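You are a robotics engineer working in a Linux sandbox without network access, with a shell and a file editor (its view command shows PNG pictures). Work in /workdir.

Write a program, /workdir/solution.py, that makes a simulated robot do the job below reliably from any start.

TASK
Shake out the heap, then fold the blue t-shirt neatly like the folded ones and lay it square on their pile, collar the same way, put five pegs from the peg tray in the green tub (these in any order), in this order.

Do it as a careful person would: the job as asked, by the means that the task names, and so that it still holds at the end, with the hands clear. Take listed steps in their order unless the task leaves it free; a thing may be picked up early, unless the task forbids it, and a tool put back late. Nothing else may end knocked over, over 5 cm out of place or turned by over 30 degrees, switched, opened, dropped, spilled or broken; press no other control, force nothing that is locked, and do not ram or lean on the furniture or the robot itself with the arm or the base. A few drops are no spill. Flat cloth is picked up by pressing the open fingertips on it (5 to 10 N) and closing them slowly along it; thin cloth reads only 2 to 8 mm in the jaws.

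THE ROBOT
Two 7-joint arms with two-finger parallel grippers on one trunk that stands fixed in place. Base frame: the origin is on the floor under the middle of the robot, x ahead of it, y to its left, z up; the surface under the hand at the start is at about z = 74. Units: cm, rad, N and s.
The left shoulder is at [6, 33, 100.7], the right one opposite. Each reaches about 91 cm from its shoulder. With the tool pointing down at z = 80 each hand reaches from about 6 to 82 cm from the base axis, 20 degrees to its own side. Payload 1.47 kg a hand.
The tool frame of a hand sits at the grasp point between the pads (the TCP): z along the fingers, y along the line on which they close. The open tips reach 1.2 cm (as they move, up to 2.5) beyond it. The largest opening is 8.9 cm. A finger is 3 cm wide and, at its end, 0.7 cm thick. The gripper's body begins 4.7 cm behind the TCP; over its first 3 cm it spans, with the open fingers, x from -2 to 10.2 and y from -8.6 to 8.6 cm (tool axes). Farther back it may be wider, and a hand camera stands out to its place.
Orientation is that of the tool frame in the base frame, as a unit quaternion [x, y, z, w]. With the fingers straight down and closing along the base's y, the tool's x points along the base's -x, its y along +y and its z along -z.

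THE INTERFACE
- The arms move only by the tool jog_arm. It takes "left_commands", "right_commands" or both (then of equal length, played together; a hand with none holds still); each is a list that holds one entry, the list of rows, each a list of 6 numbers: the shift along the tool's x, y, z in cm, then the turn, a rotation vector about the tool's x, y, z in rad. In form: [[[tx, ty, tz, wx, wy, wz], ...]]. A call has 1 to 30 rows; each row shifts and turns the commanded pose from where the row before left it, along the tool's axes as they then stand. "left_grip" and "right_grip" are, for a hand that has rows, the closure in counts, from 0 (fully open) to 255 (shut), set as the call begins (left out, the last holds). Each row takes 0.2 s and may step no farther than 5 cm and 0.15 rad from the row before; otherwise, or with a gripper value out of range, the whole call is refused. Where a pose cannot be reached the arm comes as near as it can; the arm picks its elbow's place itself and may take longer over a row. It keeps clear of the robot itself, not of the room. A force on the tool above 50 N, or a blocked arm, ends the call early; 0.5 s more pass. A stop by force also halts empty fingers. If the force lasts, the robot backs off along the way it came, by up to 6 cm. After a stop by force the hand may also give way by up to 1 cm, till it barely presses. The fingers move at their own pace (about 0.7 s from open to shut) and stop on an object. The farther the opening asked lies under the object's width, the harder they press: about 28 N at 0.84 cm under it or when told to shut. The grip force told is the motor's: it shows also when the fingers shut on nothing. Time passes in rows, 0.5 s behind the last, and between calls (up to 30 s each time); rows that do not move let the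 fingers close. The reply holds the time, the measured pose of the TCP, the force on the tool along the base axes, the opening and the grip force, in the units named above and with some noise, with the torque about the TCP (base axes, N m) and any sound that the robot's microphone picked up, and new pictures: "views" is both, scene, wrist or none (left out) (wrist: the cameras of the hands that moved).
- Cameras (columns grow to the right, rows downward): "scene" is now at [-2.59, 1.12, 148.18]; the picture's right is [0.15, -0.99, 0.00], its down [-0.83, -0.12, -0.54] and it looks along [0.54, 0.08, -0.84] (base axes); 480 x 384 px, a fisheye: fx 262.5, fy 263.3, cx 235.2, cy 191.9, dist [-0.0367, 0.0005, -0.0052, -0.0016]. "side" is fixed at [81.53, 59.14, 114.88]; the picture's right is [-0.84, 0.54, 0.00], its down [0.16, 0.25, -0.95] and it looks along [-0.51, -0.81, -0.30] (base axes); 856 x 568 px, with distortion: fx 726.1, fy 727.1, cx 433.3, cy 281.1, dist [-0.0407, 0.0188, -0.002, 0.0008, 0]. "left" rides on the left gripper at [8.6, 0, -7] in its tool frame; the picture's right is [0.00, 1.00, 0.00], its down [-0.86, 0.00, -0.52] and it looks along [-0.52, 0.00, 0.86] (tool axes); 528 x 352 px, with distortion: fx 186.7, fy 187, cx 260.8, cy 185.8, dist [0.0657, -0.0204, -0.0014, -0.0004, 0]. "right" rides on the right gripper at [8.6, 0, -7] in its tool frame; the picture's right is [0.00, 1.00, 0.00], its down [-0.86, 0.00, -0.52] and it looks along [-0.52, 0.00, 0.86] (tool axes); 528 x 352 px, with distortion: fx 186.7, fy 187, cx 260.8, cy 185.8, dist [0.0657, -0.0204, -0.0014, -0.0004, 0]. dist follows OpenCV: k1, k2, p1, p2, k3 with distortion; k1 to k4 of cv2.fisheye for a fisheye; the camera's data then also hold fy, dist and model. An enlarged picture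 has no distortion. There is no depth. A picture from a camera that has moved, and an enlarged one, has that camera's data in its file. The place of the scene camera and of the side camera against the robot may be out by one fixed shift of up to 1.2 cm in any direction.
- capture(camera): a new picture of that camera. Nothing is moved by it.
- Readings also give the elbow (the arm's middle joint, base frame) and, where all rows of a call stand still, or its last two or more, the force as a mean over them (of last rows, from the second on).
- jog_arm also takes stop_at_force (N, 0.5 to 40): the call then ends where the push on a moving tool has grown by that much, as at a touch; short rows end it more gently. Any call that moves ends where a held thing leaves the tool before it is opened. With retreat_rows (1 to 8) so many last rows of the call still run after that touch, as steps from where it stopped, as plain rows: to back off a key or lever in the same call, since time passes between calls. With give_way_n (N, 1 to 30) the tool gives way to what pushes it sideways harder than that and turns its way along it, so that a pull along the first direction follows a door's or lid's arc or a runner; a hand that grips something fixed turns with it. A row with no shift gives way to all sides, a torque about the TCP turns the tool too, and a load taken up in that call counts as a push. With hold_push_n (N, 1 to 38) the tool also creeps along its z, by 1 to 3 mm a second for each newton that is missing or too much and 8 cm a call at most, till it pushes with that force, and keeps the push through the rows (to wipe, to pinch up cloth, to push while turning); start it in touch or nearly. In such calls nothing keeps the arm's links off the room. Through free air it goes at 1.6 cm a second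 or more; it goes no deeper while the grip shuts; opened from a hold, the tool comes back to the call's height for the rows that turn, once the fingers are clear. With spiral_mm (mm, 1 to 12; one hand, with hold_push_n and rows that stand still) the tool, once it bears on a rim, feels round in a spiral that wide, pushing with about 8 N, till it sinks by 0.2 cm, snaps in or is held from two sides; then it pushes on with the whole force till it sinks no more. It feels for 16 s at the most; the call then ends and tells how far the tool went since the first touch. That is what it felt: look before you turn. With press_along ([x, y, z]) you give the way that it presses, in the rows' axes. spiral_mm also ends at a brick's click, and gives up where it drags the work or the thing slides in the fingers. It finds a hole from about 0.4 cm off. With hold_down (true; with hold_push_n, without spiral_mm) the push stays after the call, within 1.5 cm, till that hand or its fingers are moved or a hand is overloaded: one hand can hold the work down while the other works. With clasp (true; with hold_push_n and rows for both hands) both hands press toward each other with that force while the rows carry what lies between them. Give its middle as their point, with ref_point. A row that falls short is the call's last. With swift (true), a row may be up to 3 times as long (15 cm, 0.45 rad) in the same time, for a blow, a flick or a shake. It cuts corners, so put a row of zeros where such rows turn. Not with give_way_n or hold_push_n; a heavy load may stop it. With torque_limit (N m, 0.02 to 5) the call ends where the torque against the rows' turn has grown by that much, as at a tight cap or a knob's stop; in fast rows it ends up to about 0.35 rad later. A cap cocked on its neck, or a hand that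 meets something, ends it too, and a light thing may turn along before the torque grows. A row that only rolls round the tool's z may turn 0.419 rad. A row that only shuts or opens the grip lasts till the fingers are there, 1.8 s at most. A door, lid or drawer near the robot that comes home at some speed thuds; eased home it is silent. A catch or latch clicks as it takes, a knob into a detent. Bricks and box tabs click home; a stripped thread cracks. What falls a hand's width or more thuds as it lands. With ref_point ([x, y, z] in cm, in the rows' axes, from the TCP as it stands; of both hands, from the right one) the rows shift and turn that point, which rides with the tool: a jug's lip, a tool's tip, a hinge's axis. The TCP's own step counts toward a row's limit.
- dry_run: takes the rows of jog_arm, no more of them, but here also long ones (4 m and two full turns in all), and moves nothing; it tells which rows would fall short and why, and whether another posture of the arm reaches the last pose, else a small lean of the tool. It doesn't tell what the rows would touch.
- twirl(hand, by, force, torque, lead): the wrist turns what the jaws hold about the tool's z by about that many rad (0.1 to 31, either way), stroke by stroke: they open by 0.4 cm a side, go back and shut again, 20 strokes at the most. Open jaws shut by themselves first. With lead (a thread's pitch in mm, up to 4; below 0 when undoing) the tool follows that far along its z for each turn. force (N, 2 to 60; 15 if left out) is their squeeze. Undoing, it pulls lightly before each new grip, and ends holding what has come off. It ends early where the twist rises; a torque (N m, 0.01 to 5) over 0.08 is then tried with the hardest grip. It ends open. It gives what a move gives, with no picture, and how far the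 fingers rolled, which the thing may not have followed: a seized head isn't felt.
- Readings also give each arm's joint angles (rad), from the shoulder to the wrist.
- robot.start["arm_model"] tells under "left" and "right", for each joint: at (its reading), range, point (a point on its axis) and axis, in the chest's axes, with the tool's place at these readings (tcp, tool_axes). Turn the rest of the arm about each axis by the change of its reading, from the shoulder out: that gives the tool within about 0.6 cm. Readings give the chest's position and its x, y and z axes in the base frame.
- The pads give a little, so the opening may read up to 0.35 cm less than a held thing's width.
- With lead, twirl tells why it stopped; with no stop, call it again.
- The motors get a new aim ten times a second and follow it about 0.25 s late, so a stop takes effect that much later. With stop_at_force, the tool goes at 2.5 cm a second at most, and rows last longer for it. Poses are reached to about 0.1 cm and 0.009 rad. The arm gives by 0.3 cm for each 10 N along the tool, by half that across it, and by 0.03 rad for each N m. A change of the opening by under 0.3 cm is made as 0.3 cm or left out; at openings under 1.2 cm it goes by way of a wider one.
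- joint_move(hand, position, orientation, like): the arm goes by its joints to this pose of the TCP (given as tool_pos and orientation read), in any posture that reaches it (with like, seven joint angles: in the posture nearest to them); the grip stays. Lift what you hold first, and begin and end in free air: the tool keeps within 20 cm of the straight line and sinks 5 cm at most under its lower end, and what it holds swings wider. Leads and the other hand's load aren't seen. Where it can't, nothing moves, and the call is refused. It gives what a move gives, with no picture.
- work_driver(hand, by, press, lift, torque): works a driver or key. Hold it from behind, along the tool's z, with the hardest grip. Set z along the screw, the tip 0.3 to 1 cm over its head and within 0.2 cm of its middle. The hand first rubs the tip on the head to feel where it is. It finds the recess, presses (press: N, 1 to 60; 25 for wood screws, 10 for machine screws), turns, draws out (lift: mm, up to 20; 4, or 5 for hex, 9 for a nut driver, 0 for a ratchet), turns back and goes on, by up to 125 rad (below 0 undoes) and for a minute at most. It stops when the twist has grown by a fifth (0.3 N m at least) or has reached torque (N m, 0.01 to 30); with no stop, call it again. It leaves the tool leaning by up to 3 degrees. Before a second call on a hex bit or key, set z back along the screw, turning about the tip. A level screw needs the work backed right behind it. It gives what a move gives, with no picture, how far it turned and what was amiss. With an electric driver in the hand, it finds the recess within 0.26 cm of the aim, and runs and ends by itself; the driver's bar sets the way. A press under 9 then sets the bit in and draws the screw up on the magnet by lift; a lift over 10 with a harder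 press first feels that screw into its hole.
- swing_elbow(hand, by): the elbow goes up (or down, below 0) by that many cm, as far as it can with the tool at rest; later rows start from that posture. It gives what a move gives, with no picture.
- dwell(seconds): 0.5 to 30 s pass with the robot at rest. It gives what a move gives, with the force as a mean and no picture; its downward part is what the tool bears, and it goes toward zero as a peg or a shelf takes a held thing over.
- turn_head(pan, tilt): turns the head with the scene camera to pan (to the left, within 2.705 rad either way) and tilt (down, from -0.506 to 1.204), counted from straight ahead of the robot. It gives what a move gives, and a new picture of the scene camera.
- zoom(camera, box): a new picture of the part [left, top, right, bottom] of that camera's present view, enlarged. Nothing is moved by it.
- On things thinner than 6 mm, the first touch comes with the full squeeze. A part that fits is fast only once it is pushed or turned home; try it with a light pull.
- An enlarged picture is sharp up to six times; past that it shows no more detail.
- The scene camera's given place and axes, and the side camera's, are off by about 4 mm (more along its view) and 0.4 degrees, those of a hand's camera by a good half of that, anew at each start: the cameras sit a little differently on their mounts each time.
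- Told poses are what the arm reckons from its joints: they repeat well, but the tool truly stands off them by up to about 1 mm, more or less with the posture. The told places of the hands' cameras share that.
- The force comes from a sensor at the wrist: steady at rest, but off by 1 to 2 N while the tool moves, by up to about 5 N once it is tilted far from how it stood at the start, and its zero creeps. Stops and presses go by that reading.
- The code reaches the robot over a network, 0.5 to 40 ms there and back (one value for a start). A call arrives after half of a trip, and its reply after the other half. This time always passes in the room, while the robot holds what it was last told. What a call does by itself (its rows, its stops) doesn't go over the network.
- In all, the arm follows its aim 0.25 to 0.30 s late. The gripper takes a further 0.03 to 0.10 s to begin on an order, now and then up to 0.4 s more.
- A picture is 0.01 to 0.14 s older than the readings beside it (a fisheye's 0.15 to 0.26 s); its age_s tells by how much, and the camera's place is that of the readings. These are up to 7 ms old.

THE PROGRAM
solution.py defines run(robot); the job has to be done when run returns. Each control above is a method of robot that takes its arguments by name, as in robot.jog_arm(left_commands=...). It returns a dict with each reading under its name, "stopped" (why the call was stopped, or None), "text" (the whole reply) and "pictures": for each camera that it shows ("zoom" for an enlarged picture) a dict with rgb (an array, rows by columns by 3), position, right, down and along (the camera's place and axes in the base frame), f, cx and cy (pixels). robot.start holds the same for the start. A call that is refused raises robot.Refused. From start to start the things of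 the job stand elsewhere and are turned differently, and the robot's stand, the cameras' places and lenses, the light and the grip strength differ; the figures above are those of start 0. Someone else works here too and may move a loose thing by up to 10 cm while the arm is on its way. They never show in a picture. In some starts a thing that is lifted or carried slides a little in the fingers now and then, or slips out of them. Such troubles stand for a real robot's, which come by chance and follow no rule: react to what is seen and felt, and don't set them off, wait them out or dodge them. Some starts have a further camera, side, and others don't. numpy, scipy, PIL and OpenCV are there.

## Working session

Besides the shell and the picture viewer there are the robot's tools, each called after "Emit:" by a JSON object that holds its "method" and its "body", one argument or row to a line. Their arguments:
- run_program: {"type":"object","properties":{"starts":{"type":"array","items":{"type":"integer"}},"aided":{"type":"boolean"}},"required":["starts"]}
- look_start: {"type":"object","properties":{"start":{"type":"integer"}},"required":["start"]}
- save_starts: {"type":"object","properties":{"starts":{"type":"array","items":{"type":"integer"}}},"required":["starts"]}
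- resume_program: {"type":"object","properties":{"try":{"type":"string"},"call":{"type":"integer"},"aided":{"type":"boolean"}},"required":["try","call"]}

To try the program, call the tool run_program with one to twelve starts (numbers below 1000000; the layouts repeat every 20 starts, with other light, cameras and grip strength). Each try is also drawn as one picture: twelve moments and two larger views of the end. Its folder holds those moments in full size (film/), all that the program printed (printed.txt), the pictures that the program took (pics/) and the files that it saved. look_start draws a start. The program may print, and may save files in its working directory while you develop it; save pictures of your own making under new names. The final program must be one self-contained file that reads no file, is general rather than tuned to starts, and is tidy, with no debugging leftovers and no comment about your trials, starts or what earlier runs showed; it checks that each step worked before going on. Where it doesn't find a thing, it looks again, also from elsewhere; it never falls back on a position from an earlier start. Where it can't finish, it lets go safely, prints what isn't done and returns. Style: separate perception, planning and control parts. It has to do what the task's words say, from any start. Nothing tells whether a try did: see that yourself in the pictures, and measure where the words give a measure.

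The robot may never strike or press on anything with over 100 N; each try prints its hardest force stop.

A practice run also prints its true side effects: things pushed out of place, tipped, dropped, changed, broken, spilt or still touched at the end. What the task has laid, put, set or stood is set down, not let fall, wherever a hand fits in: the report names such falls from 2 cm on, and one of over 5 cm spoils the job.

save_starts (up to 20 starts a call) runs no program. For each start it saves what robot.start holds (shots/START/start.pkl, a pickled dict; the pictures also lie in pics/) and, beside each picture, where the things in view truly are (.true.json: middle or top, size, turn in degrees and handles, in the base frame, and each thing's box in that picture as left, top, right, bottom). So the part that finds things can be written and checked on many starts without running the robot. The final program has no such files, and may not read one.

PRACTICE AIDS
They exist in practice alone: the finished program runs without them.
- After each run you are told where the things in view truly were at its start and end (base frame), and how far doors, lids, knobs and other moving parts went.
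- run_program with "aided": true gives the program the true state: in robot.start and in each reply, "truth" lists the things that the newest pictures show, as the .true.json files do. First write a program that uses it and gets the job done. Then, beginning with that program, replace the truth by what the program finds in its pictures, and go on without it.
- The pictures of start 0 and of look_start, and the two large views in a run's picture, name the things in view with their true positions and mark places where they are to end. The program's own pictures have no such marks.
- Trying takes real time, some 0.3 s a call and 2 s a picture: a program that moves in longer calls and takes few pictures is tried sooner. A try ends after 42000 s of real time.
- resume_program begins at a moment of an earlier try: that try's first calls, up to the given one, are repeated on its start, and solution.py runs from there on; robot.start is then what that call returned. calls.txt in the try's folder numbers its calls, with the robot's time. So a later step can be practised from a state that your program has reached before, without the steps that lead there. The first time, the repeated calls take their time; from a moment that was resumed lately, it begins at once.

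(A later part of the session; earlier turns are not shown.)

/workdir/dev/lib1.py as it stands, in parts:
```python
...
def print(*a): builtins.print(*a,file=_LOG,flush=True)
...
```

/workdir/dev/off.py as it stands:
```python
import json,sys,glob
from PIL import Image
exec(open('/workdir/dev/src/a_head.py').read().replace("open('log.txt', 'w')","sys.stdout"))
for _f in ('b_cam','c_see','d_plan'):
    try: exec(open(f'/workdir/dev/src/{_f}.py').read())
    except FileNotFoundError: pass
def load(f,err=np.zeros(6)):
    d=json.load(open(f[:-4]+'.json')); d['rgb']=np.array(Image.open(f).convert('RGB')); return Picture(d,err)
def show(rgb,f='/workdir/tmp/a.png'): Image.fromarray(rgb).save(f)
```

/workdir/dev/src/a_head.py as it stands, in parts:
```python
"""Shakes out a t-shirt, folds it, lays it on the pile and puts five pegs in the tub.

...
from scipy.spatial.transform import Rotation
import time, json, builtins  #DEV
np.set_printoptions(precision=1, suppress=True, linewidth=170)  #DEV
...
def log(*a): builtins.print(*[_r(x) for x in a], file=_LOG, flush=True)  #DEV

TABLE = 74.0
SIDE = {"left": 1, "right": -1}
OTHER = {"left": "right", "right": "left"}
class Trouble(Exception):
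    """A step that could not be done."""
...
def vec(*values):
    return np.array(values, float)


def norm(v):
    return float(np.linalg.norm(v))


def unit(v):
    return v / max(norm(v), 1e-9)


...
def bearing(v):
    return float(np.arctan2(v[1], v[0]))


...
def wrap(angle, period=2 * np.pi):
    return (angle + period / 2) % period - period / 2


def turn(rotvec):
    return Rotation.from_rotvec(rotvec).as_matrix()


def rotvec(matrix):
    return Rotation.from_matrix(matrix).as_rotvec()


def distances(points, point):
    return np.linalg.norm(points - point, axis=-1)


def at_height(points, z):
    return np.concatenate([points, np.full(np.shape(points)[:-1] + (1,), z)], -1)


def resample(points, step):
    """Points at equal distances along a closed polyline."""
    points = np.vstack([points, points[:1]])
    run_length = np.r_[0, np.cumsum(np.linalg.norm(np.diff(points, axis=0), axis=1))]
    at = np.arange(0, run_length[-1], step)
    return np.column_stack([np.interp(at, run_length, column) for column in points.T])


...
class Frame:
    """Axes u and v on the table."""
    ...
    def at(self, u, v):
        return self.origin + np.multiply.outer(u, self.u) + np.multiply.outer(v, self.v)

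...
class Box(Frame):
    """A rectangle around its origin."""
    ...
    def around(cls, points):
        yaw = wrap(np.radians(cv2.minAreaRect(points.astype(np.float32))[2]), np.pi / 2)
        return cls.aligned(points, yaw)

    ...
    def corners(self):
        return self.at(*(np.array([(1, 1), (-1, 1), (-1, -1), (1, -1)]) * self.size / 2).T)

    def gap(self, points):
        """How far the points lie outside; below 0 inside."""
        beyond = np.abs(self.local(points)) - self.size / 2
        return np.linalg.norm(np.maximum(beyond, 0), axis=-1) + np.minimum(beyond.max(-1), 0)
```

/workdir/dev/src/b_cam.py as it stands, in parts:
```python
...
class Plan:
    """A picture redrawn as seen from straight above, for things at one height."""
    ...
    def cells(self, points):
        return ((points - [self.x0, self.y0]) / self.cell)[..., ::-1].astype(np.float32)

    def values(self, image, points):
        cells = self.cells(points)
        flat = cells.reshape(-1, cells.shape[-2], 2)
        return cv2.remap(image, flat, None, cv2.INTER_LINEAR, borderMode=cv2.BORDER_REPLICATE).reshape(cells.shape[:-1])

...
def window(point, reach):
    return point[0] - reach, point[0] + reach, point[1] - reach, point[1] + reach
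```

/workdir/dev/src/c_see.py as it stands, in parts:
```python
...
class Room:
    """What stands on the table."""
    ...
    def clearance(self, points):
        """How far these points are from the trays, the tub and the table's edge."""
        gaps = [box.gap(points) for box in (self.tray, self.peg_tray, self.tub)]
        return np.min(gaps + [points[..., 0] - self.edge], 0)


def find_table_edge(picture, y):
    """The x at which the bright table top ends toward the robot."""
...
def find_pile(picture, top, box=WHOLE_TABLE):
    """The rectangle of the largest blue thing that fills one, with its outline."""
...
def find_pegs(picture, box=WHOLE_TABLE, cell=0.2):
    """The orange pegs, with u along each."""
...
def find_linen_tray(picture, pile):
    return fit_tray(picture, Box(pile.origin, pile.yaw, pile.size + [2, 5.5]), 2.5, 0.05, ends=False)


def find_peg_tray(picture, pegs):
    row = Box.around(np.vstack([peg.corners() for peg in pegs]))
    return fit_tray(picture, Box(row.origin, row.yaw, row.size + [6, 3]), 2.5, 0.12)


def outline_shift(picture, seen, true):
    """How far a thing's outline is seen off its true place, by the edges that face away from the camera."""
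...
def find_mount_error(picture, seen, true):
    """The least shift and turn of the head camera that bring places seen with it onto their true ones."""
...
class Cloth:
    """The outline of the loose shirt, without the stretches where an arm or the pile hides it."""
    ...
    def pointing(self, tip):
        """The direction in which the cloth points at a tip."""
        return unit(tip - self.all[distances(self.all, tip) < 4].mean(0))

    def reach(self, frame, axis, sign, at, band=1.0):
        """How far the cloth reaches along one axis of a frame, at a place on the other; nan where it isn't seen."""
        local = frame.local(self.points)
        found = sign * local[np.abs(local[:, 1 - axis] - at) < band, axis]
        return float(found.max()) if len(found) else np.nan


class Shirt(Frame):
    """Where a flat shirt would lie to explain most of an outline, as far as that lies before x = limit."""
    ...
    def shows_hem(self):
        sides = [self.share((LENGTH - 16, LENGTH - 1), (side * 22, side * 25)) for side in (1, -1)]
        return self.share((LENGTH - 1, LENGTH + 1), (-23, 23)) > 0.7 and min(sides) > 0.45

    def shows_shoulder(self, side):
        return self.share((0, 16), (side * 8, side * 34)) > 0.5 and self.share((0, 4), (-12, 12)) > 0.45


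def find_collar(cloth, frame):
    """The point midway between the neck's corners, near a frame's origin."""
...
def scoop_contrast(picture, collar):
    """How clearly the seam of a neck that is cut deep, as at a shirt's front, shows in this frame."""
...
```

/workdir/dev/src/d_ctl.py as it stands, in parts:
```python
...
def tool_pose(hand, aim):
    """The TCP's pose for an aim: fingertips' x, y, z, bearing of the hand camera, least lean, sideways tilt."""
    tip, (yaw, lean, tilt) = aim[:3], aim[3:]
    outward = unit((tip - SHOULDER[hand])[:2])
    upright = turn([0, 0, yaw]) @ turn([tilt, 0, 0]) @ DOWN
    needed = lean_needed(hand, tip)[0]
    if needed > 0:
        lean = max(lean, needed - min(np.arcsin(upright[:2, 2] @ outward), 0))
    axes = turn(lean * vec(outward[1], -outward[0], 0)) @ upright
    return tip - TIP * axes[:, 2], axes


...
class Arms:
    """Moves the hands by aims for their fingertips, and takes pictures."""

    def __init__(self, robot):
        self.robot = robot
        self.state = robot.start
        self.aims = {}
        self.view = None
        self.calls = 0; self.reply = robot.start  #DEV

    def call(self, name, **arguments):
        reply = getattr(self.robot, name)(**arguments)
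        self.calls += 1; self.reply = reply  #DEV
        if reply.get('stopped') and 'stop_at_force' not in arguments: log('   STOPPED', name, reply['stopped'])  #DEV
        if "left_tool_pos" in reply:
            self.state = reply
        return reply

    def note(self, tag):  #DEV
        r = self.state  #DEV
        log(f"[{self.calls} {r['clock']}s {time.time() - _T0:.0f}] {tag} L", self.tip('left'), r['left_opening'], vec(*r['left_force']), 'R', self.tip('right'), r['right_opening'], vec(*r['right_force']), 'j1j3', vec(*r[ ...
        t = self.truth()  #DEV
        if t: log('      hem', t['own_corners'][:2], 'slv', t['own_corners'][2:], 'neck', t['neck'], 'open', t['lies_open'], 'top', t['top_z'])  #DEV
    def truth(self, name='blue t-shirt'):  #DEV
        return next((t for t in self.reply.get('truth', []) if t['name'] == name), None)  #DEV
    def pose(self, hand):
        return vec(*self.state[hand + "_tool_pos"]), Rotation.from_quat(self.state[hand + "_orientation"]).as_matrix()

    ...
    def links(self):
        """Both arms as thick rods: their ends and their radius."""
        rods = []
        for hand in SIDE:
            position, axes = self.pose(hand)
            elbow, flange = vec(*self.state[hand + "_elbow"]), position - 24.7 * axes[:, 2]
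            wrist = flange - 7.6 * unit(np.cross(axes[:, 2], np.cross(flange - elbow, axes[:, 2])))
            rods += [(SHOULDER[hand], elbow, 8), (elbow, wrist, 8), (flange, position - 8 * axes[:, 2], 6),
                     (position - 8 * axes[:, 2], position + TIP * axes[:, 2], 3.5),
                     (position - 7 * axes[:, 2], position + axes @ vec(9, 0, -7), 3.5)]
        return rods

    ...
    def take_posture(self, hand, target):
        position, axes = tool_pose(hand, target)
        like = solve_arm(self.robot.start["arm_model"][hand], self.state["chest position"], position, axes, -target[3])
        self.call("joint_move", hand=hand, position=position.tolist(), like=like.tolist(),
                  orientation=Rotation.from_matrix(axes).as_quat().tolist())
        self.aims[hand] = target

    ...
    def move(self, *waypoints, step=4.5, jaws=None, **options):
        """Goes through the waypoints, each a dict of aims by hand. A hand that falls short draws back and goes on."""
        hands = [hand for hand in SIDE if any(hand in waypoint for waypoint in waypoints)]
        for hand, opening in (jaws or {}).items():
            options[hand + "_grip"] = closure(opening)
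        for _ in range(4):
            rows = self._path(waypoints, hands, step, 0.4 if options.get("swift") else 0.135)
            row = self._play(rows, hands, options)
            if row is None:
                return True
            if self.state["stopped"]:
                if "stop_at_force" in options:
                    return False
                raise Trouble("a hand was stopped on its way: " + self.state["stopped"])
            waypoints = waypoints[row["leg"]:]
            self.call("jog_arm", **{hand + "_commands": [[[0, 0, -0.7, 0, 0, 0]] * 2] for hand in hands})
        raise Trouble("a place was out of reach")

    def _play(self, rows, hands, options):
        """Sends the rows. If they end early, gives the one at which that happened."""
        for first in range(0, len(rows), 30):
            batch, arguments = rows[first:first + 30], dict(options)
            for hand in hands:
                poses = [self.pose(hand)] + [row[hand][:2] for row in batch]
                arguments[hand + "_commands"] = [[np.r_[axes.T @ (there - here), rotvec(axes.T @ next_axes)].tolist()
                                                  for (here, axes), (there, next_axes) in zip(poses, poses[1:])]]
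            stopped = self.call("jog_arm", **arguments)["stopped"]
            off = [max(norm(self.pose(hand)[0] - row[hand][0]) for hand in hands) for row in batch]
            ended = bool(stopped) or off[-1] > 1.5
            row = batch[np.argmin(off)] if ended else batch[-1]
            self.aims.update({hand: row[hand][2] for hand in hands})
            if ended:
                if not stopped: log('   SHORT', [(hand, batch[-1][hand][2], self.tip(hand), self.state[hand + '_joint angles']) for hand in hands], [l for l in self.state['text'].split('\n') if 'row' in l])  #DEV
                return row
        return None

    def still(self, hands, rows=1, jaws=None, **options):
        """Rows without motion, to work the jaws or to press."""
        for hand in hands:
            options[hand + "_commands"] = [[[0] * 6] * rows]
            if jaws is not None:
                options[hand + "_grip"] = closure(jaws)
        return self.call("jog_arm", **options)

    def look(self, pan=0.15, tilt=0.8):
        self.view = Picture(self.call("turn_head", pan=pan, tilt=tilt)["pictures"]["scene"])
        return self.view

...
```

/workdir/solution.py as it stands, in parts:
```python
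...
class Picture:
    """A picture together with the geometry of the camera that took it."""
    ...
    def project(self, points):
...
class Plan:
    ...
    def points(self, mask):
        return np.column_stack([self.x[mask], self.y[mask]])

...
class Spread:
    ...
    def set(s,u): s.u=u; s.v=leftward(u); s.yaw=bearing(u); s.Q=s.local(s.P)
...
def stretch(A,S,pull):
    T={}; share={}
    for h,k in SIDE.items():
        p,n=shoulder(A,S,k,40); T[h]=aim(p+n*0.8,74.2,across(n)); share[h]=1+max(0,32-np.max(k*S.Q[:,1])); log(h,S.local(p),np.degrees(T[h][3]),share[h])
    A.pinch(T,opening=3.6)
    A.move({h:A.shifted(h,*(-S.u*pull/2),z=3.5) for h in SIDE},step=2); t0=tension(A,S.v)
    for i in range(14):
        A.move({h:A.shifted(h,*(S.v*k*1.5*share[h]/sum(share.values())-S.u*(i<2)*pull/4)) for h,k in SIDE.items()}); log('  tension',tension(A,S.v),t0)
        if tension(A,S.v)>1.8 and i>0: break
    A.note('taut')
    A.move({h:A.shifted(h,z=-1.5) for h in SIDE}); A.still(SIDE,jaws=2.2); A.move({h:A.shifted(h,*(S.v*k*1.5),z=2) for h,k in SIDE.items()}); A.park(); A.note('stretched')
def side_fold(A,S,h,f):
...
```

View /workdir/tmp/a.png

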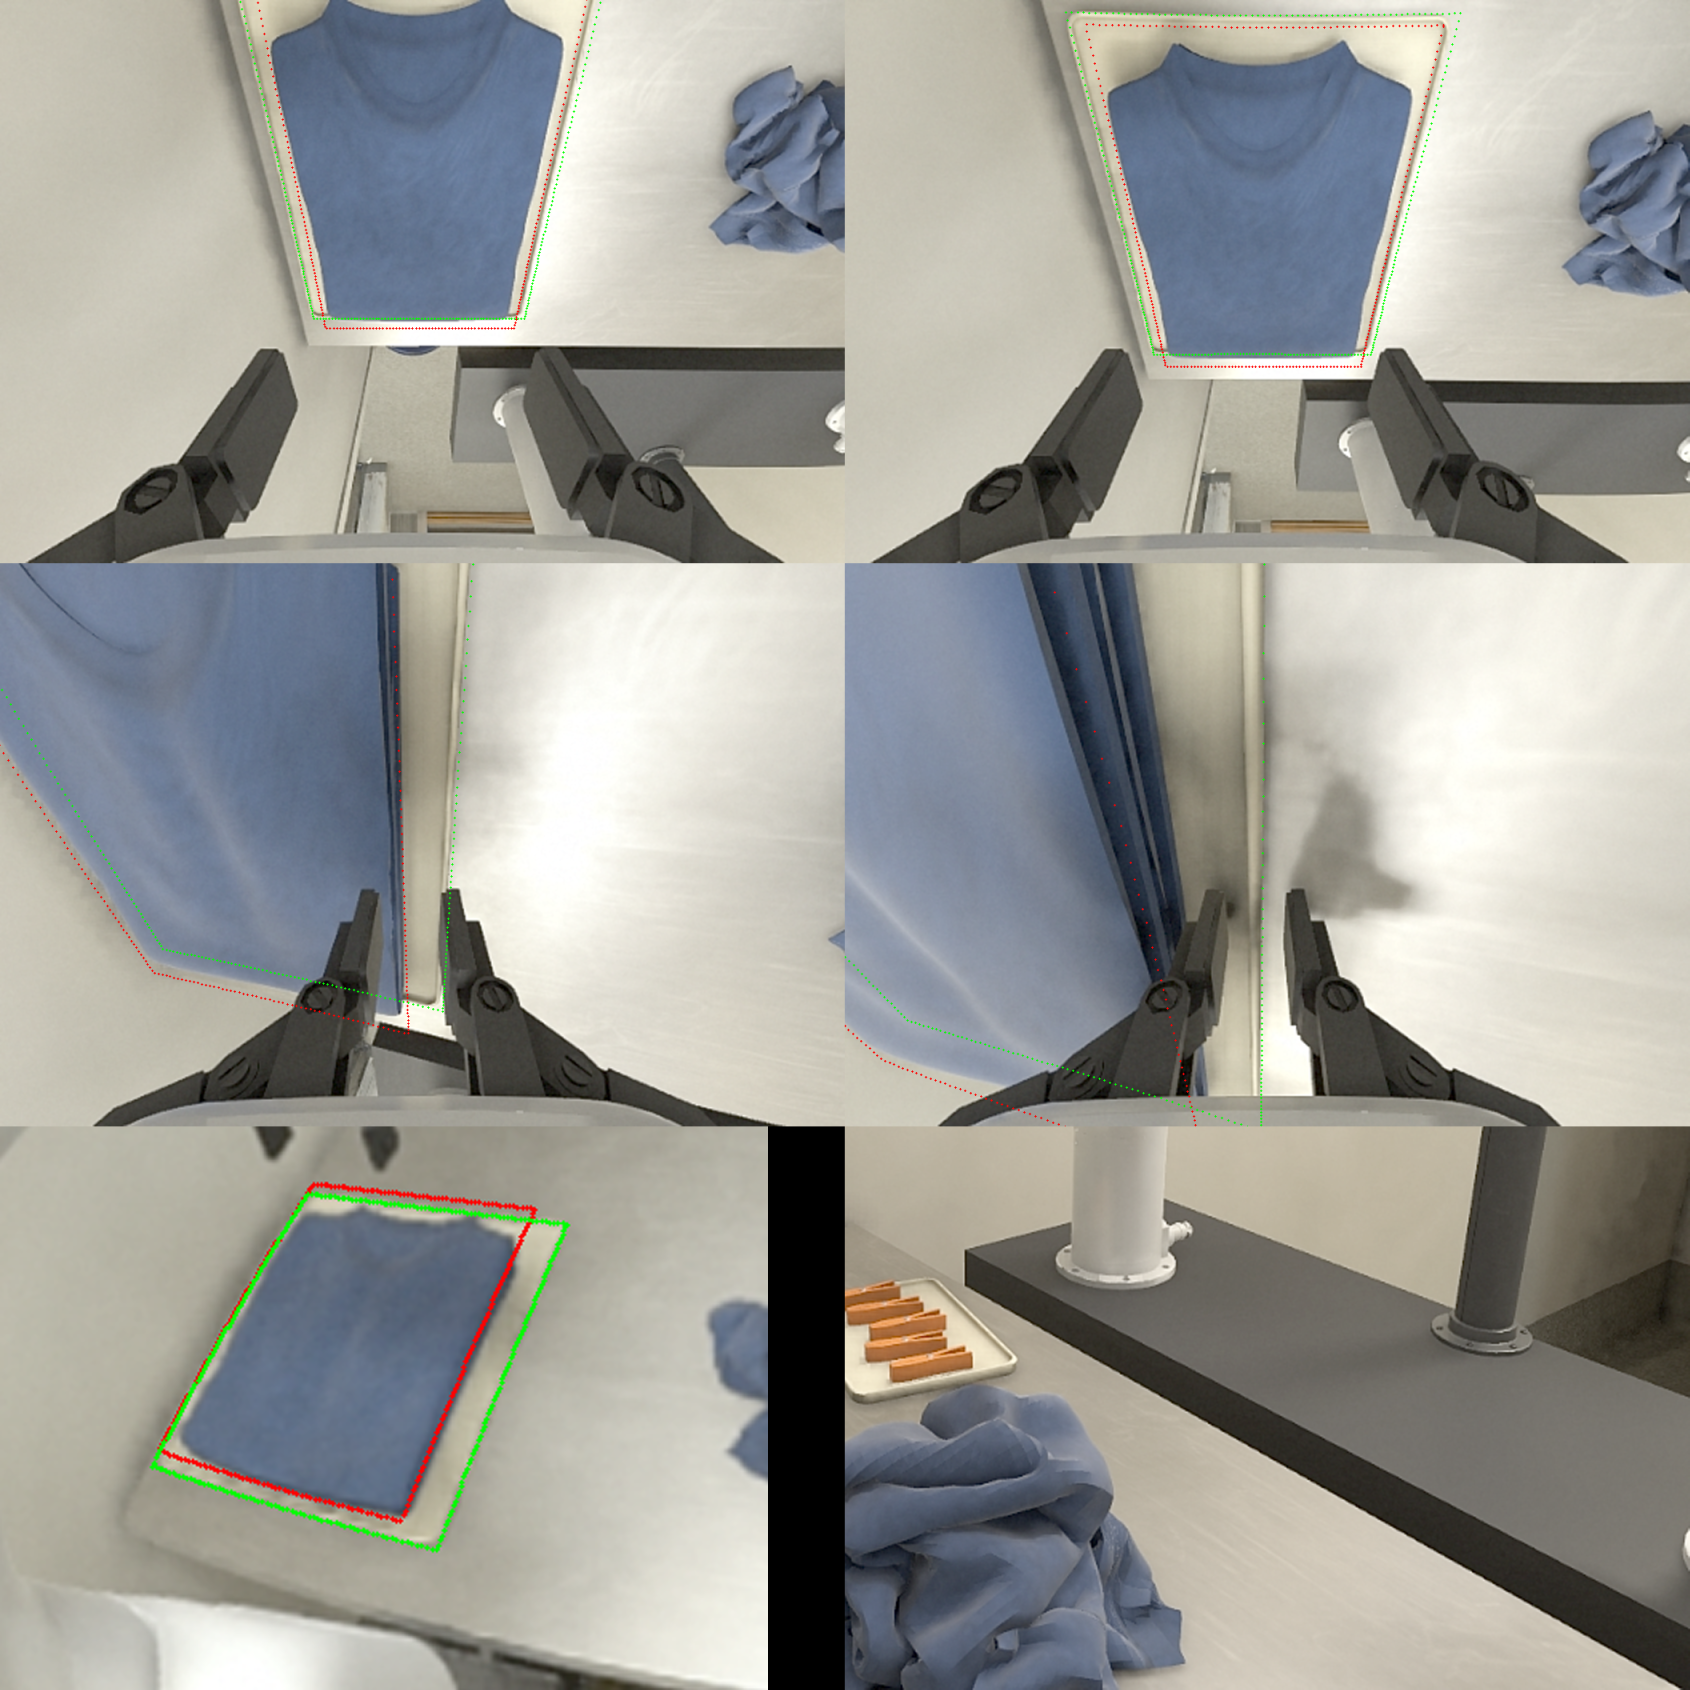

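```bash
cd /workdir
cat > tmp/t5.py <<'E'
exec(open('/workdir/dev/off.py').read())
room=Room(25,Box((50.1,54.3),0.03,(35,28)),78.4,Box((50.5,54.4),0.03,(39,34)),Box((38.9,-30.1),-0.26,(15,21)),Box((57.7,-32.7),0,(12,15)))
ims=[]
for f,lim in (('006_start13/pics/050',200),('006_start13/pics/066',68),('006_start13/pics/070',200),('013_start13/pics/092',80),('021_start13/pics/102',200),('027_start13/pics/146',200),('005_start13/pics/036',58),('005_start13/pics/020',70),('005_start13/pics/006',200),('005_start5/pics/036',58)):
    p=load(f'/workdir/runs/{f}_zoom.png'); t0=time.time(); c=Cloth(p,room,[]); t1=time.time()
    if f.endswith('050'): c.sure&=c.all[:,0]>46
    s=Shirt(c,lim); t2=time.time()
    print(f,s,s.score,'hem',s.shows_hem(),'sh',s.shows_shoulder(1),s.shows_shoulder(-1),round(t1-t0,2),round(t2-t1,2))
    if s.shows_shoulder(1) and abs(s.yaw)<1: o=find_collar(c,s); print('  collar',o,scoop_contrast(p,Frame(o,s.yaw)),scoop_contrast(p,Frame(s.at(20,0),s.yaw)),scoop_contrast(p,Frame(s.at(40,0),s.yaw)))
    pl=Plan(p,74.6,(10,105,-40,55),0.25); im=pl.rgb.copy()
    for q,m in zip(pl.cells(s.at(*PATTERN.T)),s.met): cv2.circle(im,tuple(int(x) for x in q),2,(0,255,0) if m else (255,0,0),-1)
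    ims.append(im[::-1,::-1])
show(np.vstack([np.hstack(ims[:5]),np.hstack(ims[5:])]))
E
python3 tmp/t5.py; grep -h -o '"name": "laundry basket[^}]*' shots/7/pics/*.true.json
```

```text
006_start13/pics/050 <[60.4 -6.9] 151.5 > 62.849999999999994 hem False sh False True 0.09 0.31
006_start13/pics/066 <[103.5  14.5] -170.2 > 109.5 hem True sh False False 0.09 0.39
006_start13/pics/070 <[103.7  13.6] -171.0 > 68.55000000000001 hem True sh False False 0.09 0.43
013_start13/pics/092 <[21.9  3.9] 3.6 > 100.64999999999999 hem False sh True False 0.09 0.43
  collar [22.6  4.2] 0.034290917217731476 0.008314286358654499 0.00913725234568119
021_start13/pics/102 <[24.1  3.8] 2.2 > 166.64999999999998 hem True sh True False 0.09 0.37
  collar [24.4  3.5] 0.039843685925006866 0.006863254122436047 0.008370970375835896
027_start13/pics/146 <[20.2  0.3] 4.6 > -5.549999999999994 hem False sh True True 0.09 0.33
  collar [21.2  0.6] 0.03448522090911865 0.01816737838089466 0.0040138037875294685
005_start13/pics/036 <[63.4 36.7] -71.0 > 22.049999999999997 hem False sh False False 0.09 0.36
005_start13/pics/020 <[51.8 29.9] -43.1 > 42.300000000000004 hem False sh False True 0.09 0.38
005_start13/pics/006 <[38.6 -6.8] 90.7 > -96.0 hem False sh False False 0.08 0.28
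005_start5/pics/036 <[56.7 -6.9] 54.4 > 29.400000000000002 hem False sh False False 0.09 0.37
"name": "laundry basket", "centre": [77.0, -50.5, 78.0], "size": [19.0, 32.0, 8.0], "yaw": -92.0, "tilt": 0, "foot_top_z": [74.0, 82.0], "box": [18, 205, 142, 302]
"name": "laundry basket", "centre": [77.0, -50.5, 78.0], "size": [19.0, 32.0, 8.0], "yaw": -92.0, "tilt": 0, "foot_top_z": [74.0, 82.0], "box": [197, 197, 288, 303]
"name": "laundry basket", "centre": [77.0, -50.5, 78.0], "size": [19.0, 32.0, 8.0], "yaw": -92.0, "tilt": 0, "foot_top_z": [74.0, 82.0], "box": [273, 64, 341, 130]
"name": "laundry basket", "centre": [77.0, -50.5, 78.0], "size": [19.0, 32.0, 8.0], "yaw": -92.0, "tilt": 0, "foot_top_z": [74.0, 82.0], "box": [-2, 305, 168, 412]
```

View /workdir/tmp/a.png

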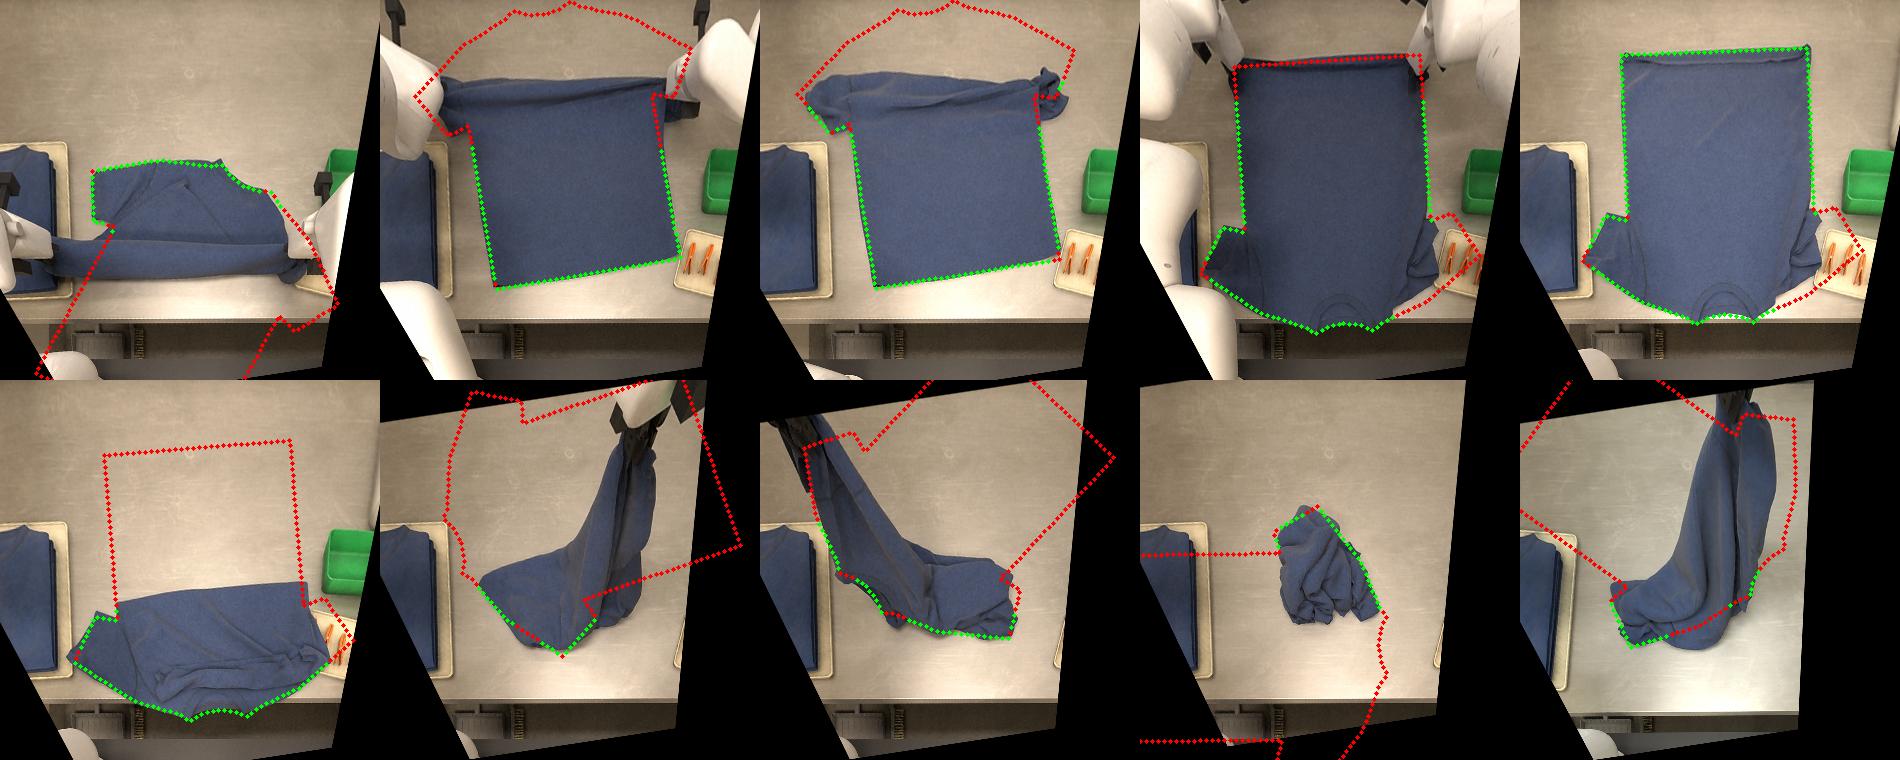

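```bash
cd /workdir/dev/src; rm -f d_ctl.py
cat > d_plan.py <<'E'
# ---------------------------------------------------------------- planning

TIP = 2.5          # how far the nearly shut fingertips reach beyond the TCP
STRETCH = 63.0     # the longest distance from shoulder to wrist that is used
REACH = 85.0       # how far from its shoulder a hand can pinch on the table
SHELF = (57, 124)  # the hand's axis stays in front of this x or under this z
HANG = TABLE + LENGTH + 1.5
DOWN = np.diag([1.0, -1.0, -1.0])
SHOULDER = {hand: vec(6, 33 * side, 100.7) for hand, side in SIDE.items()}
QUARTER = np.pi / 2


def aim(xy, z, yaw=0.0, lean=0.0, tilt=0.0):
    """A goal for a hand: its fingertips' place, the bearing of its camera, its least lean and its sideways tilt."""
    return vec(xy[0], xy[1], z, yaw, lean, tilt)


PARK = {"left": aim((42, 48), 102), "right": aim((42, -32), 102)}


def lean_needed(hand, tip):
    """The least lean away from the shoulder with which the fingertips reach a point, clear of the shelves."""
    offset = tip - SHOULDER[hand]
    lean = np.linspace(0, 2.2, 221)
    out = norm(offset[:2]) - (24.7 + TIP) * np.sin(lean) - 7.6 * np.cos(lean)
    up = offset[2] + (24.7 + TIP) * np.cos(lean) - 7.6 * np.sin(lean)
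    back = np.linspace(0, 30, 31)[:, None]
    x = tip[0] - back * np.sin(lean) * unit(offset[:2])[0]
    z = tip[2] + back * np.cos(lean)
    spare = np.minimum(STRETCH - np.hypot(out, up), np.maximum(SHELF[0] - x, SHELF[1] - z).min(0))
    return lean[np.argmax(spare >= 0) if spare.max() >= 0 else np.argmax(spare)]


def tool_pose(hand, goal):
    """The TCP's position and axes for an aim."""
    tip, (yaw, lean, tilt) = goal[:3], goal[3:]
    outward = unit((tip - SHOULDER[hand])[:2])
    upright = turn([0, 0, yaw]) @ turn([tilt, 0, 0]) @ DOWN
    needed = lean_needed(hand, tip)
    if needed > 0:
        lean = max(lean, needed - min(np.arcsin(upright[:2, 2] @ outward), 0))
    axes = turn(lean * vec(outward[1], -outward[0], 0)) @ upright
    return tip - TIP * axes[:, 2], axes


def solve_arm(hand, model, chest, goal):
    """Joint angles for an aim, near the posture with the elbow up and the wrist unwound."""
    position, axes = tool_pose(hand, goal)
    towards = bearing(goal[:2] - SHOULDER[hand][:2])
    angles = vec(0, -0.2, 0, 1.8, 0, 1.5, SIDE[hand] * (goal[3] - towards))
    for _ in range(60):
        spin, shift, joints = np.eye(3), np.array(chest, float), []
        for point, axis, change in zip(np.array(model["point"]), np.array(model["axis"]), angles - model["at"]):
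            joints.append((spin @ point + shift, spin @ axis))
            own = turn(unit(axis) * change)
            shift, spin = shift + spin @ (point - own @ point), spin @ own
        tcp = spin @ model["tcp"] + shift
        error = np.r_[(position - tcp) / 30, rotvec(axes @ (spin @ np.transpose(model["tool_axes"])).T)]
        jacobian = np.array([np.r_[np.cross(axis, tcp - point) / 30, axis] for point, axis in joints]).T
        step = jacobian.T @ np.linalg.solve(jacobian @ jacobian.T + 0.003 * np.eye(6), error)
        angles = np.clip(angles + step * min(1, 0.3 / (np.abs(step).max() + 1e-9)), *np.transpose(model["range"]))
    return angles


def closure(opening):
    return int(np.interp(opening, [0, 4.0, 4.75, 5.4, 8.87], [245, 140, 120, 100, 0])) if opening else 255


def abreast(frame, u, half, z, angle=0.0):
    """Aims for both hands, to either side of a frame's axis and turned inward by an angle."""
    return {hand: aim(frame.at(u, side * half), z, frame.yaw - side * angle) for hand, side in SIDE.items()}


class Pinch:
    """Open fingertips set astride an edge of the cloth: level, with the outer one a little lower."""

    def __init__(self, hand, point, outward, yaw=None, opening=4.7, lean=0.0, z=TABLE + 0.2):
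        self.hand, self.point, self.outward, self.opening = hand, point, outward, opening
        self.radius = norm(point - SHOULDER[hand][:2])
        towards = bearing(point - SHOULDER[hand][:2])
        wanted = towards if yaw is None else yaw
        twist = wanted + wrap(bearing(outward) - QUARTER - wanted, np.pi) - towards
        self.lean = max(lean, lean_needed(hand, vec(*point, z)))
        free = max(np.arcsin(0.08 / max(self.lean, 0.08)), 0.15)
        half_turns = np.round(twist / np.pi) if self.lean < 0.3 else 0
        twist = np.clip(half_turns * np.pi + np.clip(wrap(twist, np.pi), -free, free), -2.85, 2.85)
        self.aim = aim(point, z, towards + twist, lean)
        for _ in range(3):
            closing = tool_pose(hand, self.aim)[1][:, 1]
            self.aim[5] += np.arcsin(closing[2]) + 0.07 * np.clip(2 * closing[:2] @ outward, -1, 1)

    def possible(self, room):
        fingers = Box(self.point, self.aim[3], (3, self.opening + 1.4))
        return self.radius <= REACH and room.clearance(resample(fingers.corners(), 1)).min() > 0.3


def pinch_near(hand, cloth, room, spot, outward, inset, within=5.0, **options):
    """A pinch at a spot of the cloth's edge or else at the nearest one where the fingers have room, or None."""
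    if spot is None:
        return None
    gaps = distances(cloth.points, spot)
    order = np.argsort(gaps)[:np.sum(gaps < within)]
    for point, normal in [(spot, outward)] + list(zip(cloth.points[order], cloth.outward[order])):
        pinch = Pinch(hand, point - inset * normal, normal, **options)
        if pinch.possible(room):
            return pinch
    return None


def pinch_tip(hands, cloth, room, away_from):
    """A pinch at the point of the cloth that lies farthest from a place, with the nearest hand that can."""
    for tip in cloth.points[np.argsort(-distances(cloth.points, away_from))[::4]]:
        outward = cloth.pointing(tip)
        for hand in sorted(hands, key=lambda hand: norm(tip - SHOULDER[hand][:2])):
            pinch = Pinch(hand, tip - 1.8 * outward, outward, opening=5.4)
            if pinch.possible(room):
                return pinch
    raise Trouble("no part of the shirt can be reached")


def pinch_hem(shirt, room):
    """Pinches at both corners of the hem, or None."""
    flipped = abs(shirt.yaw) > 1
    pinches = []
    for hand, side in SIDE.items():
        own = -side if flipped else side
        outward = unit(shirt.u + own * shirt.v)
        corner = shirt.cloth.tip(outward, shirt.at(LENGTH, own * HALF_WIDTH))
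        yaw = wrap(shirt.yaw + np.pi) - side * 1.5 * QUARTER if flipped else shirt.yaw - side * 0.5 * QUARTER
        pinches.append(pinch_near(hand, shirt.cloth, room, corner, outward, 1.3, 3.5, yaw=yaw))
    return pinches if all(pinches) else None


def pinch_free_sleeve(shirt, room, tips):
    """With a shoulder in sight, the hand that is nearer the hem takes that shoulder's sleeve. None without one."""
    keeper = min(tips, key=lambda hand: shirt.local(tips[hand])[0])
    side = -np.sign(shirt.local(tips[keeper])[1])
    if shirt.score < 35 or not shirt.shows_shoulder(side):
        return None
    outward = unit(side * shirt.v - 0.25 * shirt.u)
    tip = shirt.cloth.tip(outward, shirt.at(SLEEVE_TIP[0], side * SLEEVE_TIP[1]), 12)
    return pinch_near(OTHER[keeper], shirt.cloth, room, tip, outward, 1.8, 10, opening=5.4)


def pinch_shoulder(hand, side, frame, cloth, room, widest, **options):
    """A pinch as far out on the top edge of a sleeve as the fingers have room."""
    u, v = frame.local(cloth.points).T
    fit = (u < 22) & (side * v > 15) & (side * v < widest) & (cloth.outward @ frame.u < 0.1)
    for i in np.argsort(np.where(fit, 0.25 * u - side * v, np.inf))[:fit.sum()]:
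        pinch = Pinch(hand, cloth.points[i] - 0.7 * cloth.outward[i], cloth.outward[i], **options)
        if pinch.radius < REACH - 3 and pinch.possible(room):
            return pinch
    raise Trouble("a sleeve can't be reached")


def pinch_side(hand, side, frame, cloth, room, places, **options):
    """A pinch on a side edge, at the first of these u at which the fingers have room."""
    for u in places:
        v = side * (cloth.reach(frame, 1, side, u) - 0.9)
        if side * v > 8:
            pinch = Pinch(hand, frame.at(u, v), side * frame.v, **options)
            if pinch.possible(room):
                return pinch
    raise Trouble("an edge of the shirt can't be reached")


def plan_middle(room):
    """A frame at the table's edge, midway between the linen tray and the things to the right."""
    right = max(box.corners()[:, 1].max() for box in (room.peg_tray, room.tub))
    return Frame((room.edge, np.clip((room.tray.corners()[:, 1].min() + right) / 2, -5, 20)), 0)


def plan_lane(room):
    """Where to lay the shirt out: its collar near, its hem within reach, and least on the things around."""
    body = resample(Box((43, 0), 0, (50, 2 * HALF_WIDTH)).corners(), 2)
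    best = np.inf, None
    for y in np.arange(-8, 28, 0.5):
        for yaw in np.arange(-0.21, 0.1, 0.03):
            lane = Frame((room.edge + 1.5, y), yaw)
            ends = abreast(lane, LENGTH - 3.3, 22, TABLE)
            overhang = max(max(norm(ends[hand][:2] - SHOULDER[hand][:2]) for hand in SIDE) - REACH - 1, 0)
            lane = Frame(lane.at(-overhang, 0), yaw)
            cost = 0.6 * overhang ** 2 + 60 * yaw ** 2 + 0.1 * y
            for box, weight in ((room.tray, 0.3), (room.peg_tray, 0.4), (room.tub, 0.4)):
                cost += weight * max(1 - box.gap(lane.at(*PATTERN.T)).min(), 0) ** 2
                cost += 4 * max(4 - box.gap(lane.at(*body.T)).min(), 0) ** 2
            best = min(best, (cost, lane), key=lambda pair: pair[0])
    return best[1]


class Flap:
    """A part of the shirt that both hands turn over a crease. The crease's frame has u toward the flap."""

    def __init__(self, crease, pinches, span, short, slack=0.0):
        self.crease, self.span, self.slack = crease, span, slack
        self.pinches = {pinch.hand: pinch for pinch in pinches}
        self.places = {pinch.hand: crease.local(pinch.point) for pinch in pinches}
        self.further = dict.fromkeys(SIDE, -short)

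    def aims(self, swing, height):
        """The hands at a swing from 1 (where they pinched) to -1 (over), and at a share of the flap's width up."""
        aims = {}
        for hand, (u, v) in self.places.items():
            start = self.pinches[hand].aim
            gathered = 1.8 * abs(self.pinches[hand].outward @ self.crease.u)
            radius, inward = u - gathered, np.sign(self.places[OTHER[hand]][1] - v)
            point = self.crease.at(radius * swing + min(swing, 0) * self.further[hand], v + inward * self.slack)
            twist = wrap(start[3] - self.crease.yaw - QUARTER, np.pi)
            if abs(twist) > 1.1:
                twist = SIDE[hand] * (twist * SIDE[hand] % np.pi)
            yaw = start[3] - twist + (twist if swing > 0 else np.clip(twist, -0.95, 0.95)) * swing
            aims[hand] = aim(point, TABLE + 0.9 + height * radius + 1.3 * (swing < 0), yaw, start[4])
        return aims

    def overshoot(self, cloth):
        """How far the cloth still reaches beyond the crease on each hand's side."""
        along = np.arange(*self.span, 2.0)
        beyond = np.array([cloth.reach(self.crease, 0, 1, v) for v in along])
        seen = beyond > -8
        log('   beyond', beyond)  #DEV
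        if seen.sum() < 3:
            raise Trouble("the crease is not in sight")
        ends = {hand: np.clip(place[1], *self.span) for hand, place in self.places.items()}
        return {hand: np.average(beyond[seen], weights=np.exp(-(2.4 * (along[seen] - end) / np.ptp(along)) ** 2))
                for hand, end in ends.items()}


E
cat > e_ctl.py <<'E'
# ----------------------------------------------------------------- control

class Arms:
    """Moves the hands by aims for their fingertips, and takes pictures."""

    def __init__(self, robot):
        self.robot, self.state = robot, robot.start
        self.aims = {hand: aim(self.tip(hand), self.tip(hand)[2]) for hand in SIDE}
        self.holding = set()
        self.view, self.mount_error = None, np.zeros(6)
        self.calls = 0; self.reply = robot.start  #DEV

    def call(self, name, **arguments):
        reply = getattr(self.robot, name)(**arguments)
        self.calls += 1; self.reply = reply  #DEV
        if reply.get('stopped') and 'stop_at_force' not in arguments: log('   STOPPED', name, reply['stopped'])  #DEV
        if "left_tool_pos" in reply:
            self.state = reply
        return reply

    def note(self, tag):  #DEV
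        r = self.state  #DEV
        log(f"[{self.calls} {r['clock']}s {time.time() - _T0:.0f}] {tag} L", self.tip('left'), r['left_opening'], vec(*r['left_force']), 'R', self.tip('right'), r['right_opening'], vec(*r['right_force']), 'j1j3', vec(*r['left_joint angles'])[[0, 2]], vec(*r['right_joint angles'])[[0, 2]])  #DEV
        t = self.truth()  #DEV
        if t: log('      hem', t['own_corners'][:2], 'slv', t['own_corners'][2:], 'neck', t['neck'], 'open', t['lies_open'], 'top', t['top_z'])  #DEV
    def truth(self, name='blue t-shirt'):  #DEV
        return next((t for t in self.reply.get('truth', []) if t['name'] == name), None)  #DEV
    def pose(self, hand):
        return vec(*self.state[hand + "_tool_pos"]), Rotation.from_quat(self.state[hand + "_orientation"]).as_matrix()

    def tip(self, hand):
        position, axes = self.pose(hand)
        return position + TIP * axes[:, 2]

    def span(self):
        return norm(self.tip("left") - self.tip("right"))

    def opening(self, hand):
        return self.state[hand + "_opening"]

    def tension(self):
        """How hard the hands pull on each other, both together."""
        across = unit(self.tip("left") - self.tip("right"))
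        return float((vec(*self.state["right_force"]) - vec(*self.state["left_force"])) @ across)

    def links(self):
        """Both arms as thick rods: their ends and their radius."""
        rods = []
        for hand in SIDE:
            position, axes = self.pose(hand)
            elbow, flange = vec(*self.state[hand + "_elbow"]), position - 24.7 * axes[:, 2]
            wrist = flange - 7.6 * unit(np.cross(axes[:, 2], np.cross(flange - elbow, axes[:, 2])))
            rods += [(SHOULDER[hand], elbow, 8), (elbow, wrist, 8), (flange, position - 8 * axes[:, 2], 6),
                     (position - 8 * axes[:, 2], position + TIP * axes[:, 2], 3.5),
                     (position - 7 * axes[:, 2], position + axes @ vec(9, 0, -7), 3.5)]
        return rods

    def shifted(self, hand, xy=(0, 0), z=0.0):
        return self.aims[hand] + vec(*xy, z, 0, 0, 0)

    def lift(self, hands):
        """Raises these hands above all that stands on the table."""
        low = {hand: self.shifted(hand, z=TABLE + 14 - self.aims[hand][2]) for hand in hands
               if self.tip(hand)[2] < TABLE + 12}
        if low:
            self.move(low)

    def take_posture(self, goals):
        """Brings empty hands to their aims by the joints, which also sets the elbows up again."""
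        self.lift(goals)
        waiting = sorted(goals, key=lambda hand: SIDE[hand] * (self.aims[hand][1] - goals[hand][1]))
        for hand in waiting * 2:
            if hand in waiting and self._joint_move(hand, goals[hand]):
                waiting.remove(hand)
        if waiting:
            self.move({hand: goals[hand] for hand in waiting})

    def _joint_move(self, hand, goal):
        position, axes = tool_pose(hand, goal)
        like = solve_arm(hand, self.robot.start["arm_model"][hand], self.state["chest position"], goal)
        try:
            reply = self.call("joint_move", hand=hand, position=position.tolist(), like=like.tolist(),
                              orientation=Rotation.from_matrix(axes).as_quat().tolist())
        except self.robot.Refused as e:  #DEV
            log('   REFUSED', hand, goal, e); return False  #DEV
        except self.robot.Refused:
            return False
        if norm(self.tip(hand) - goal[:3]) > 2:
            self.aims[hand][:3] = self.tip(hand)
            raise Trouble("an arm was stopped on its way: " + str(reply["stopped"]))
        if np.abs(like - reply[hand + '_joint angles']).max() > 1: log('   POSTURE', hand, goal, like, reply[hand + '_joint angles'])  #DEV
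        self.aims[hand] = goal.copy()
        return True

    def park(self, hands=SIDE):
        """Puts empty hands aside, out of the head's view of the table."""
        self.take_posture({hand: PARK[hand] for hand in hands if norm(self.tip(hand) - PARK[hand][:3]) > 1})

    def _path(self, waypoints, hands, step, twist):
        """Row by row: the leg of the way, and for each moving hand its position, its axes and its aim."""
        now = {hand: np.r_[self.tip(hand), self.aims[hand][3:]] for hand in hands}
        slack = {hand: rotvec(self.pose(hand)[1] @ tool_pose(hand, now[hand])[1].T) for hand in hands}
        rows = [{hand: self.pose(hand) + (now[hand],) for hand in hands}]
        for leg, waypoint in enumerate(waypoints):
            goal = {hand: waypoint.get(hand, now[hand]) for hand in hands}
            count = max(1, int(np.ceil(max(norm((goal[hand] - now[hand])[:3]) for hand in hands) / step)),
                        int(max(abs(goal[hand][3] - now[hand][3]) for hand in hands) / 0.8))
            for share in np.arange(1, count + 1) / count:
                start, end = rows[-1], {}
                for hand in hands:
                    target = now[hand] + (goal[hand] - now[hand]) * share
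                    axes = turn(slack[hand] * (1 - share)) @ tool_pose(hand, target)[1]
                    end[hand] = target[:3] - TIP * axes[:, 2], rotvec(start[hand][1].T @ axes), target
                parts = max(max(norm(end[hand][1]), norm(end[hand][0] - start[hand][0]) / 35) for hand in hands)
                for part in np.linspace(0, 1, 1 + max(1, int(np.ceil(parts / twist))))[1:]:
                    rows.append({hand: (start[hand][0] + (end[hand][0] - start[hand][0]) * part,
                                        start[hand][1] @ turn(end[hand][1] * part), end[hand][2]) for hand in hands})
                    rows[-1]["leg"] = leg
            now, slack = goal, {hand: np.zeros(3) for hand in hands}
        return rows[1:]

    def move(self, *waypoints, step=4.5, jaws=None, **options):
        """Goes through the waypoints, each a dict of aims by hand. False where a touch that was asked for ends it."""
        hands = [hand for hand in SIDE if any(hand in waypoint for waypoint in waypoints)]
        for hand, opening in (jaws or {}).items():
            options[hand + "_grip"] = closure(opening)
        for _ in range(4):
            row = self._play(self._path(waypoints, hands, step, 0.4 if options.get("swift") else 0.135), hands, options)
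            if row is None:
                return True
            if self.state["stopped"]:
                if "stop_at_force" in options:
                    return False
                raise Trouble("a hand was stopped on its way: " + self.state["stopped"])
            waypoints = waypoints[row["leg"]:]
            self.call("jog_arm", **{hand + "_commands": [[[0, 0, -0.7, 0, 0, 0]] * 2] for hand in hands})
        raise Trouble("a place was out of reach")

    def _play(self, rows, hands, options):
        """Sends the rows. If they end early, gives the one at which that happened."""
        for first in range(0, len(rows), 30):
            batch, arguments = rows[first:first + 30], dict(options)
            for hand in hands:
                poses = [self.pose(hand)] + [row[hand][:2] for row in batch]
                steps = [np.r_[axes.T @ (there - here), rotvec(axes.T @ next_axes)]
                         for (here, axes), (there, next_axes) in zip(poses, poses[1:])]
                if first and len(steps) < 30 and not options.get("swift"):
                    steps = [steps[0] / 2] * 2 + steps[1:]
                most = vec(14.9, 0.44) if options.get("swift") else vec(4.99, 0.149)
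                steps = [step / max(1, norm(step[:3]) / most[0], norm(step[3:]) / most[1]) for step in steps]
                arguments[hand + "_commands"] = [[step.tolist() for step in steps]]
            stopped = self.call("jog_arm", **arguments)["stopped"]
            off = [max(norm(self.pose(hand)[0] - row[hand][0]) for hand in hands) for row in batch]
            ended = bool(stopped) or off[-1] > 1.5
            row = batch[np.argmin(off)] if ended else batch[-1]
            self.aims.update({hand: row[hand][2] for hand in hands})
            if ended:
                if not stopped: log('   SHORT', [(hand, batch[-1][hand][2], self.tip(hand), self.state[hand + '_joint angles']) for hand in hands], [l for l in self.state['text'].split('\n') if 'row' in l])  #DEV
                return row
        return None

    def nudge(self, shifts, rest=2, **options):
        """Shifts hands without turning them, by the rows given in base axes, and lets them come to rest."""
        for hand, rows in shifts.items():
            options[hand + "_commands"] = [[[*(self.pose(hand)[1].T @ row), 0, 0, 0] for row in rows] + [[0] * 6] * rest]
        stopped = self.call("jog_arm", **options)["stopped"]
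        for hand in shifts:
            self.aims[hand] = np.r_[self.tip(hand), self.aims[hand][3:]]
        if stopped:
            raise Trouble("a hand was stopped on its way: " + stopped)

    def still(self, hands, rows=1, jaws=None, **options):
        """Rows without motion, to work the jaws or to press."""
        for hand in hands:
            options[hand + "_commands"] = [[[0] * 6] * rows]
            if jaws is not None:
                options[hand + "_grip"] = closure(jaws)
        self.call("jog_arm", **options)

    def pinch(self, pinches, push=7):
        """Presses the fingertips on the cloth and shuts them along it; a hand that gets nothing tries further in."""
        log('   pinch', [(p.hand, p.aim[:2], np.degrees(p.aim[3]), p.lean, p.aim[5]) for p in pinches])  #DEV
        self.take_posture({pinch.hand: pinch.aim + vec(0, 0, 15, 0, 0, 0) for pinch in pinches})
        for attempt in range(3):
            near = {pinch.hand: pinch.aim + vec(*-0.8 * attempt * pinch.outward, 0.4 + 1.6 * np.sin(pinch.lean), 0, 0, 0)
                    for pinch in pinches}
            self.move({hand: goal + vec(0, 0, 4, 0, 0, 0) for hand, goal in near.items()}, near,
                      jaws={pinch.hand: pinch.opening for pinch in pinches})
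            down = unit(-sum(self.pose(hand)[1][2] for hand in near)).tolist()
            self.still(near, 4, hold_push_n=push, press_along=down)
            self.still(near, 6, jaws=0, hold_push_n=push, press_along=down)
            self.note('shut')  #DEV
            self.holding |= {hand for hand in near if self.opening(hand) > 0.1}
            pinches = [pinch for pinch in pinches if pinch.hand not in self.holding]
            if not pinches:
                return
            log('   MISS', [p.hand for p in pinches])  #DEV
            self.still([pinch.hand for pinch in pinches], jaws=2)
        raise Trouble("the fingers did not get hold of the cloth")

    def release(self, hands, away=None, opening=2.4):
        """Opens the jaws and slides them off the cloth."""
        hands = list(hands)
        self.still(hands, jaws=opening)
        self.holding -= set(hands)
        if away is not None:
            self.move({hand: self.shifted(hand, away[hand], 0.5) for hand in hands}, step=1.5)

    def tighten(self, enough, stride, shares=None, widest=80):
        """Moves the hands apart until the cloth between them pulls that much harder."""
        shares = shares or dict.fromkeys(SIDE, 0.5)
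        across = unit(self.tip("left") - self.tip("right"))
        self.still(SIDE, 3)
        slack, pull = self.tension(), 0.0
        while pull < enough and self.span() < widest:
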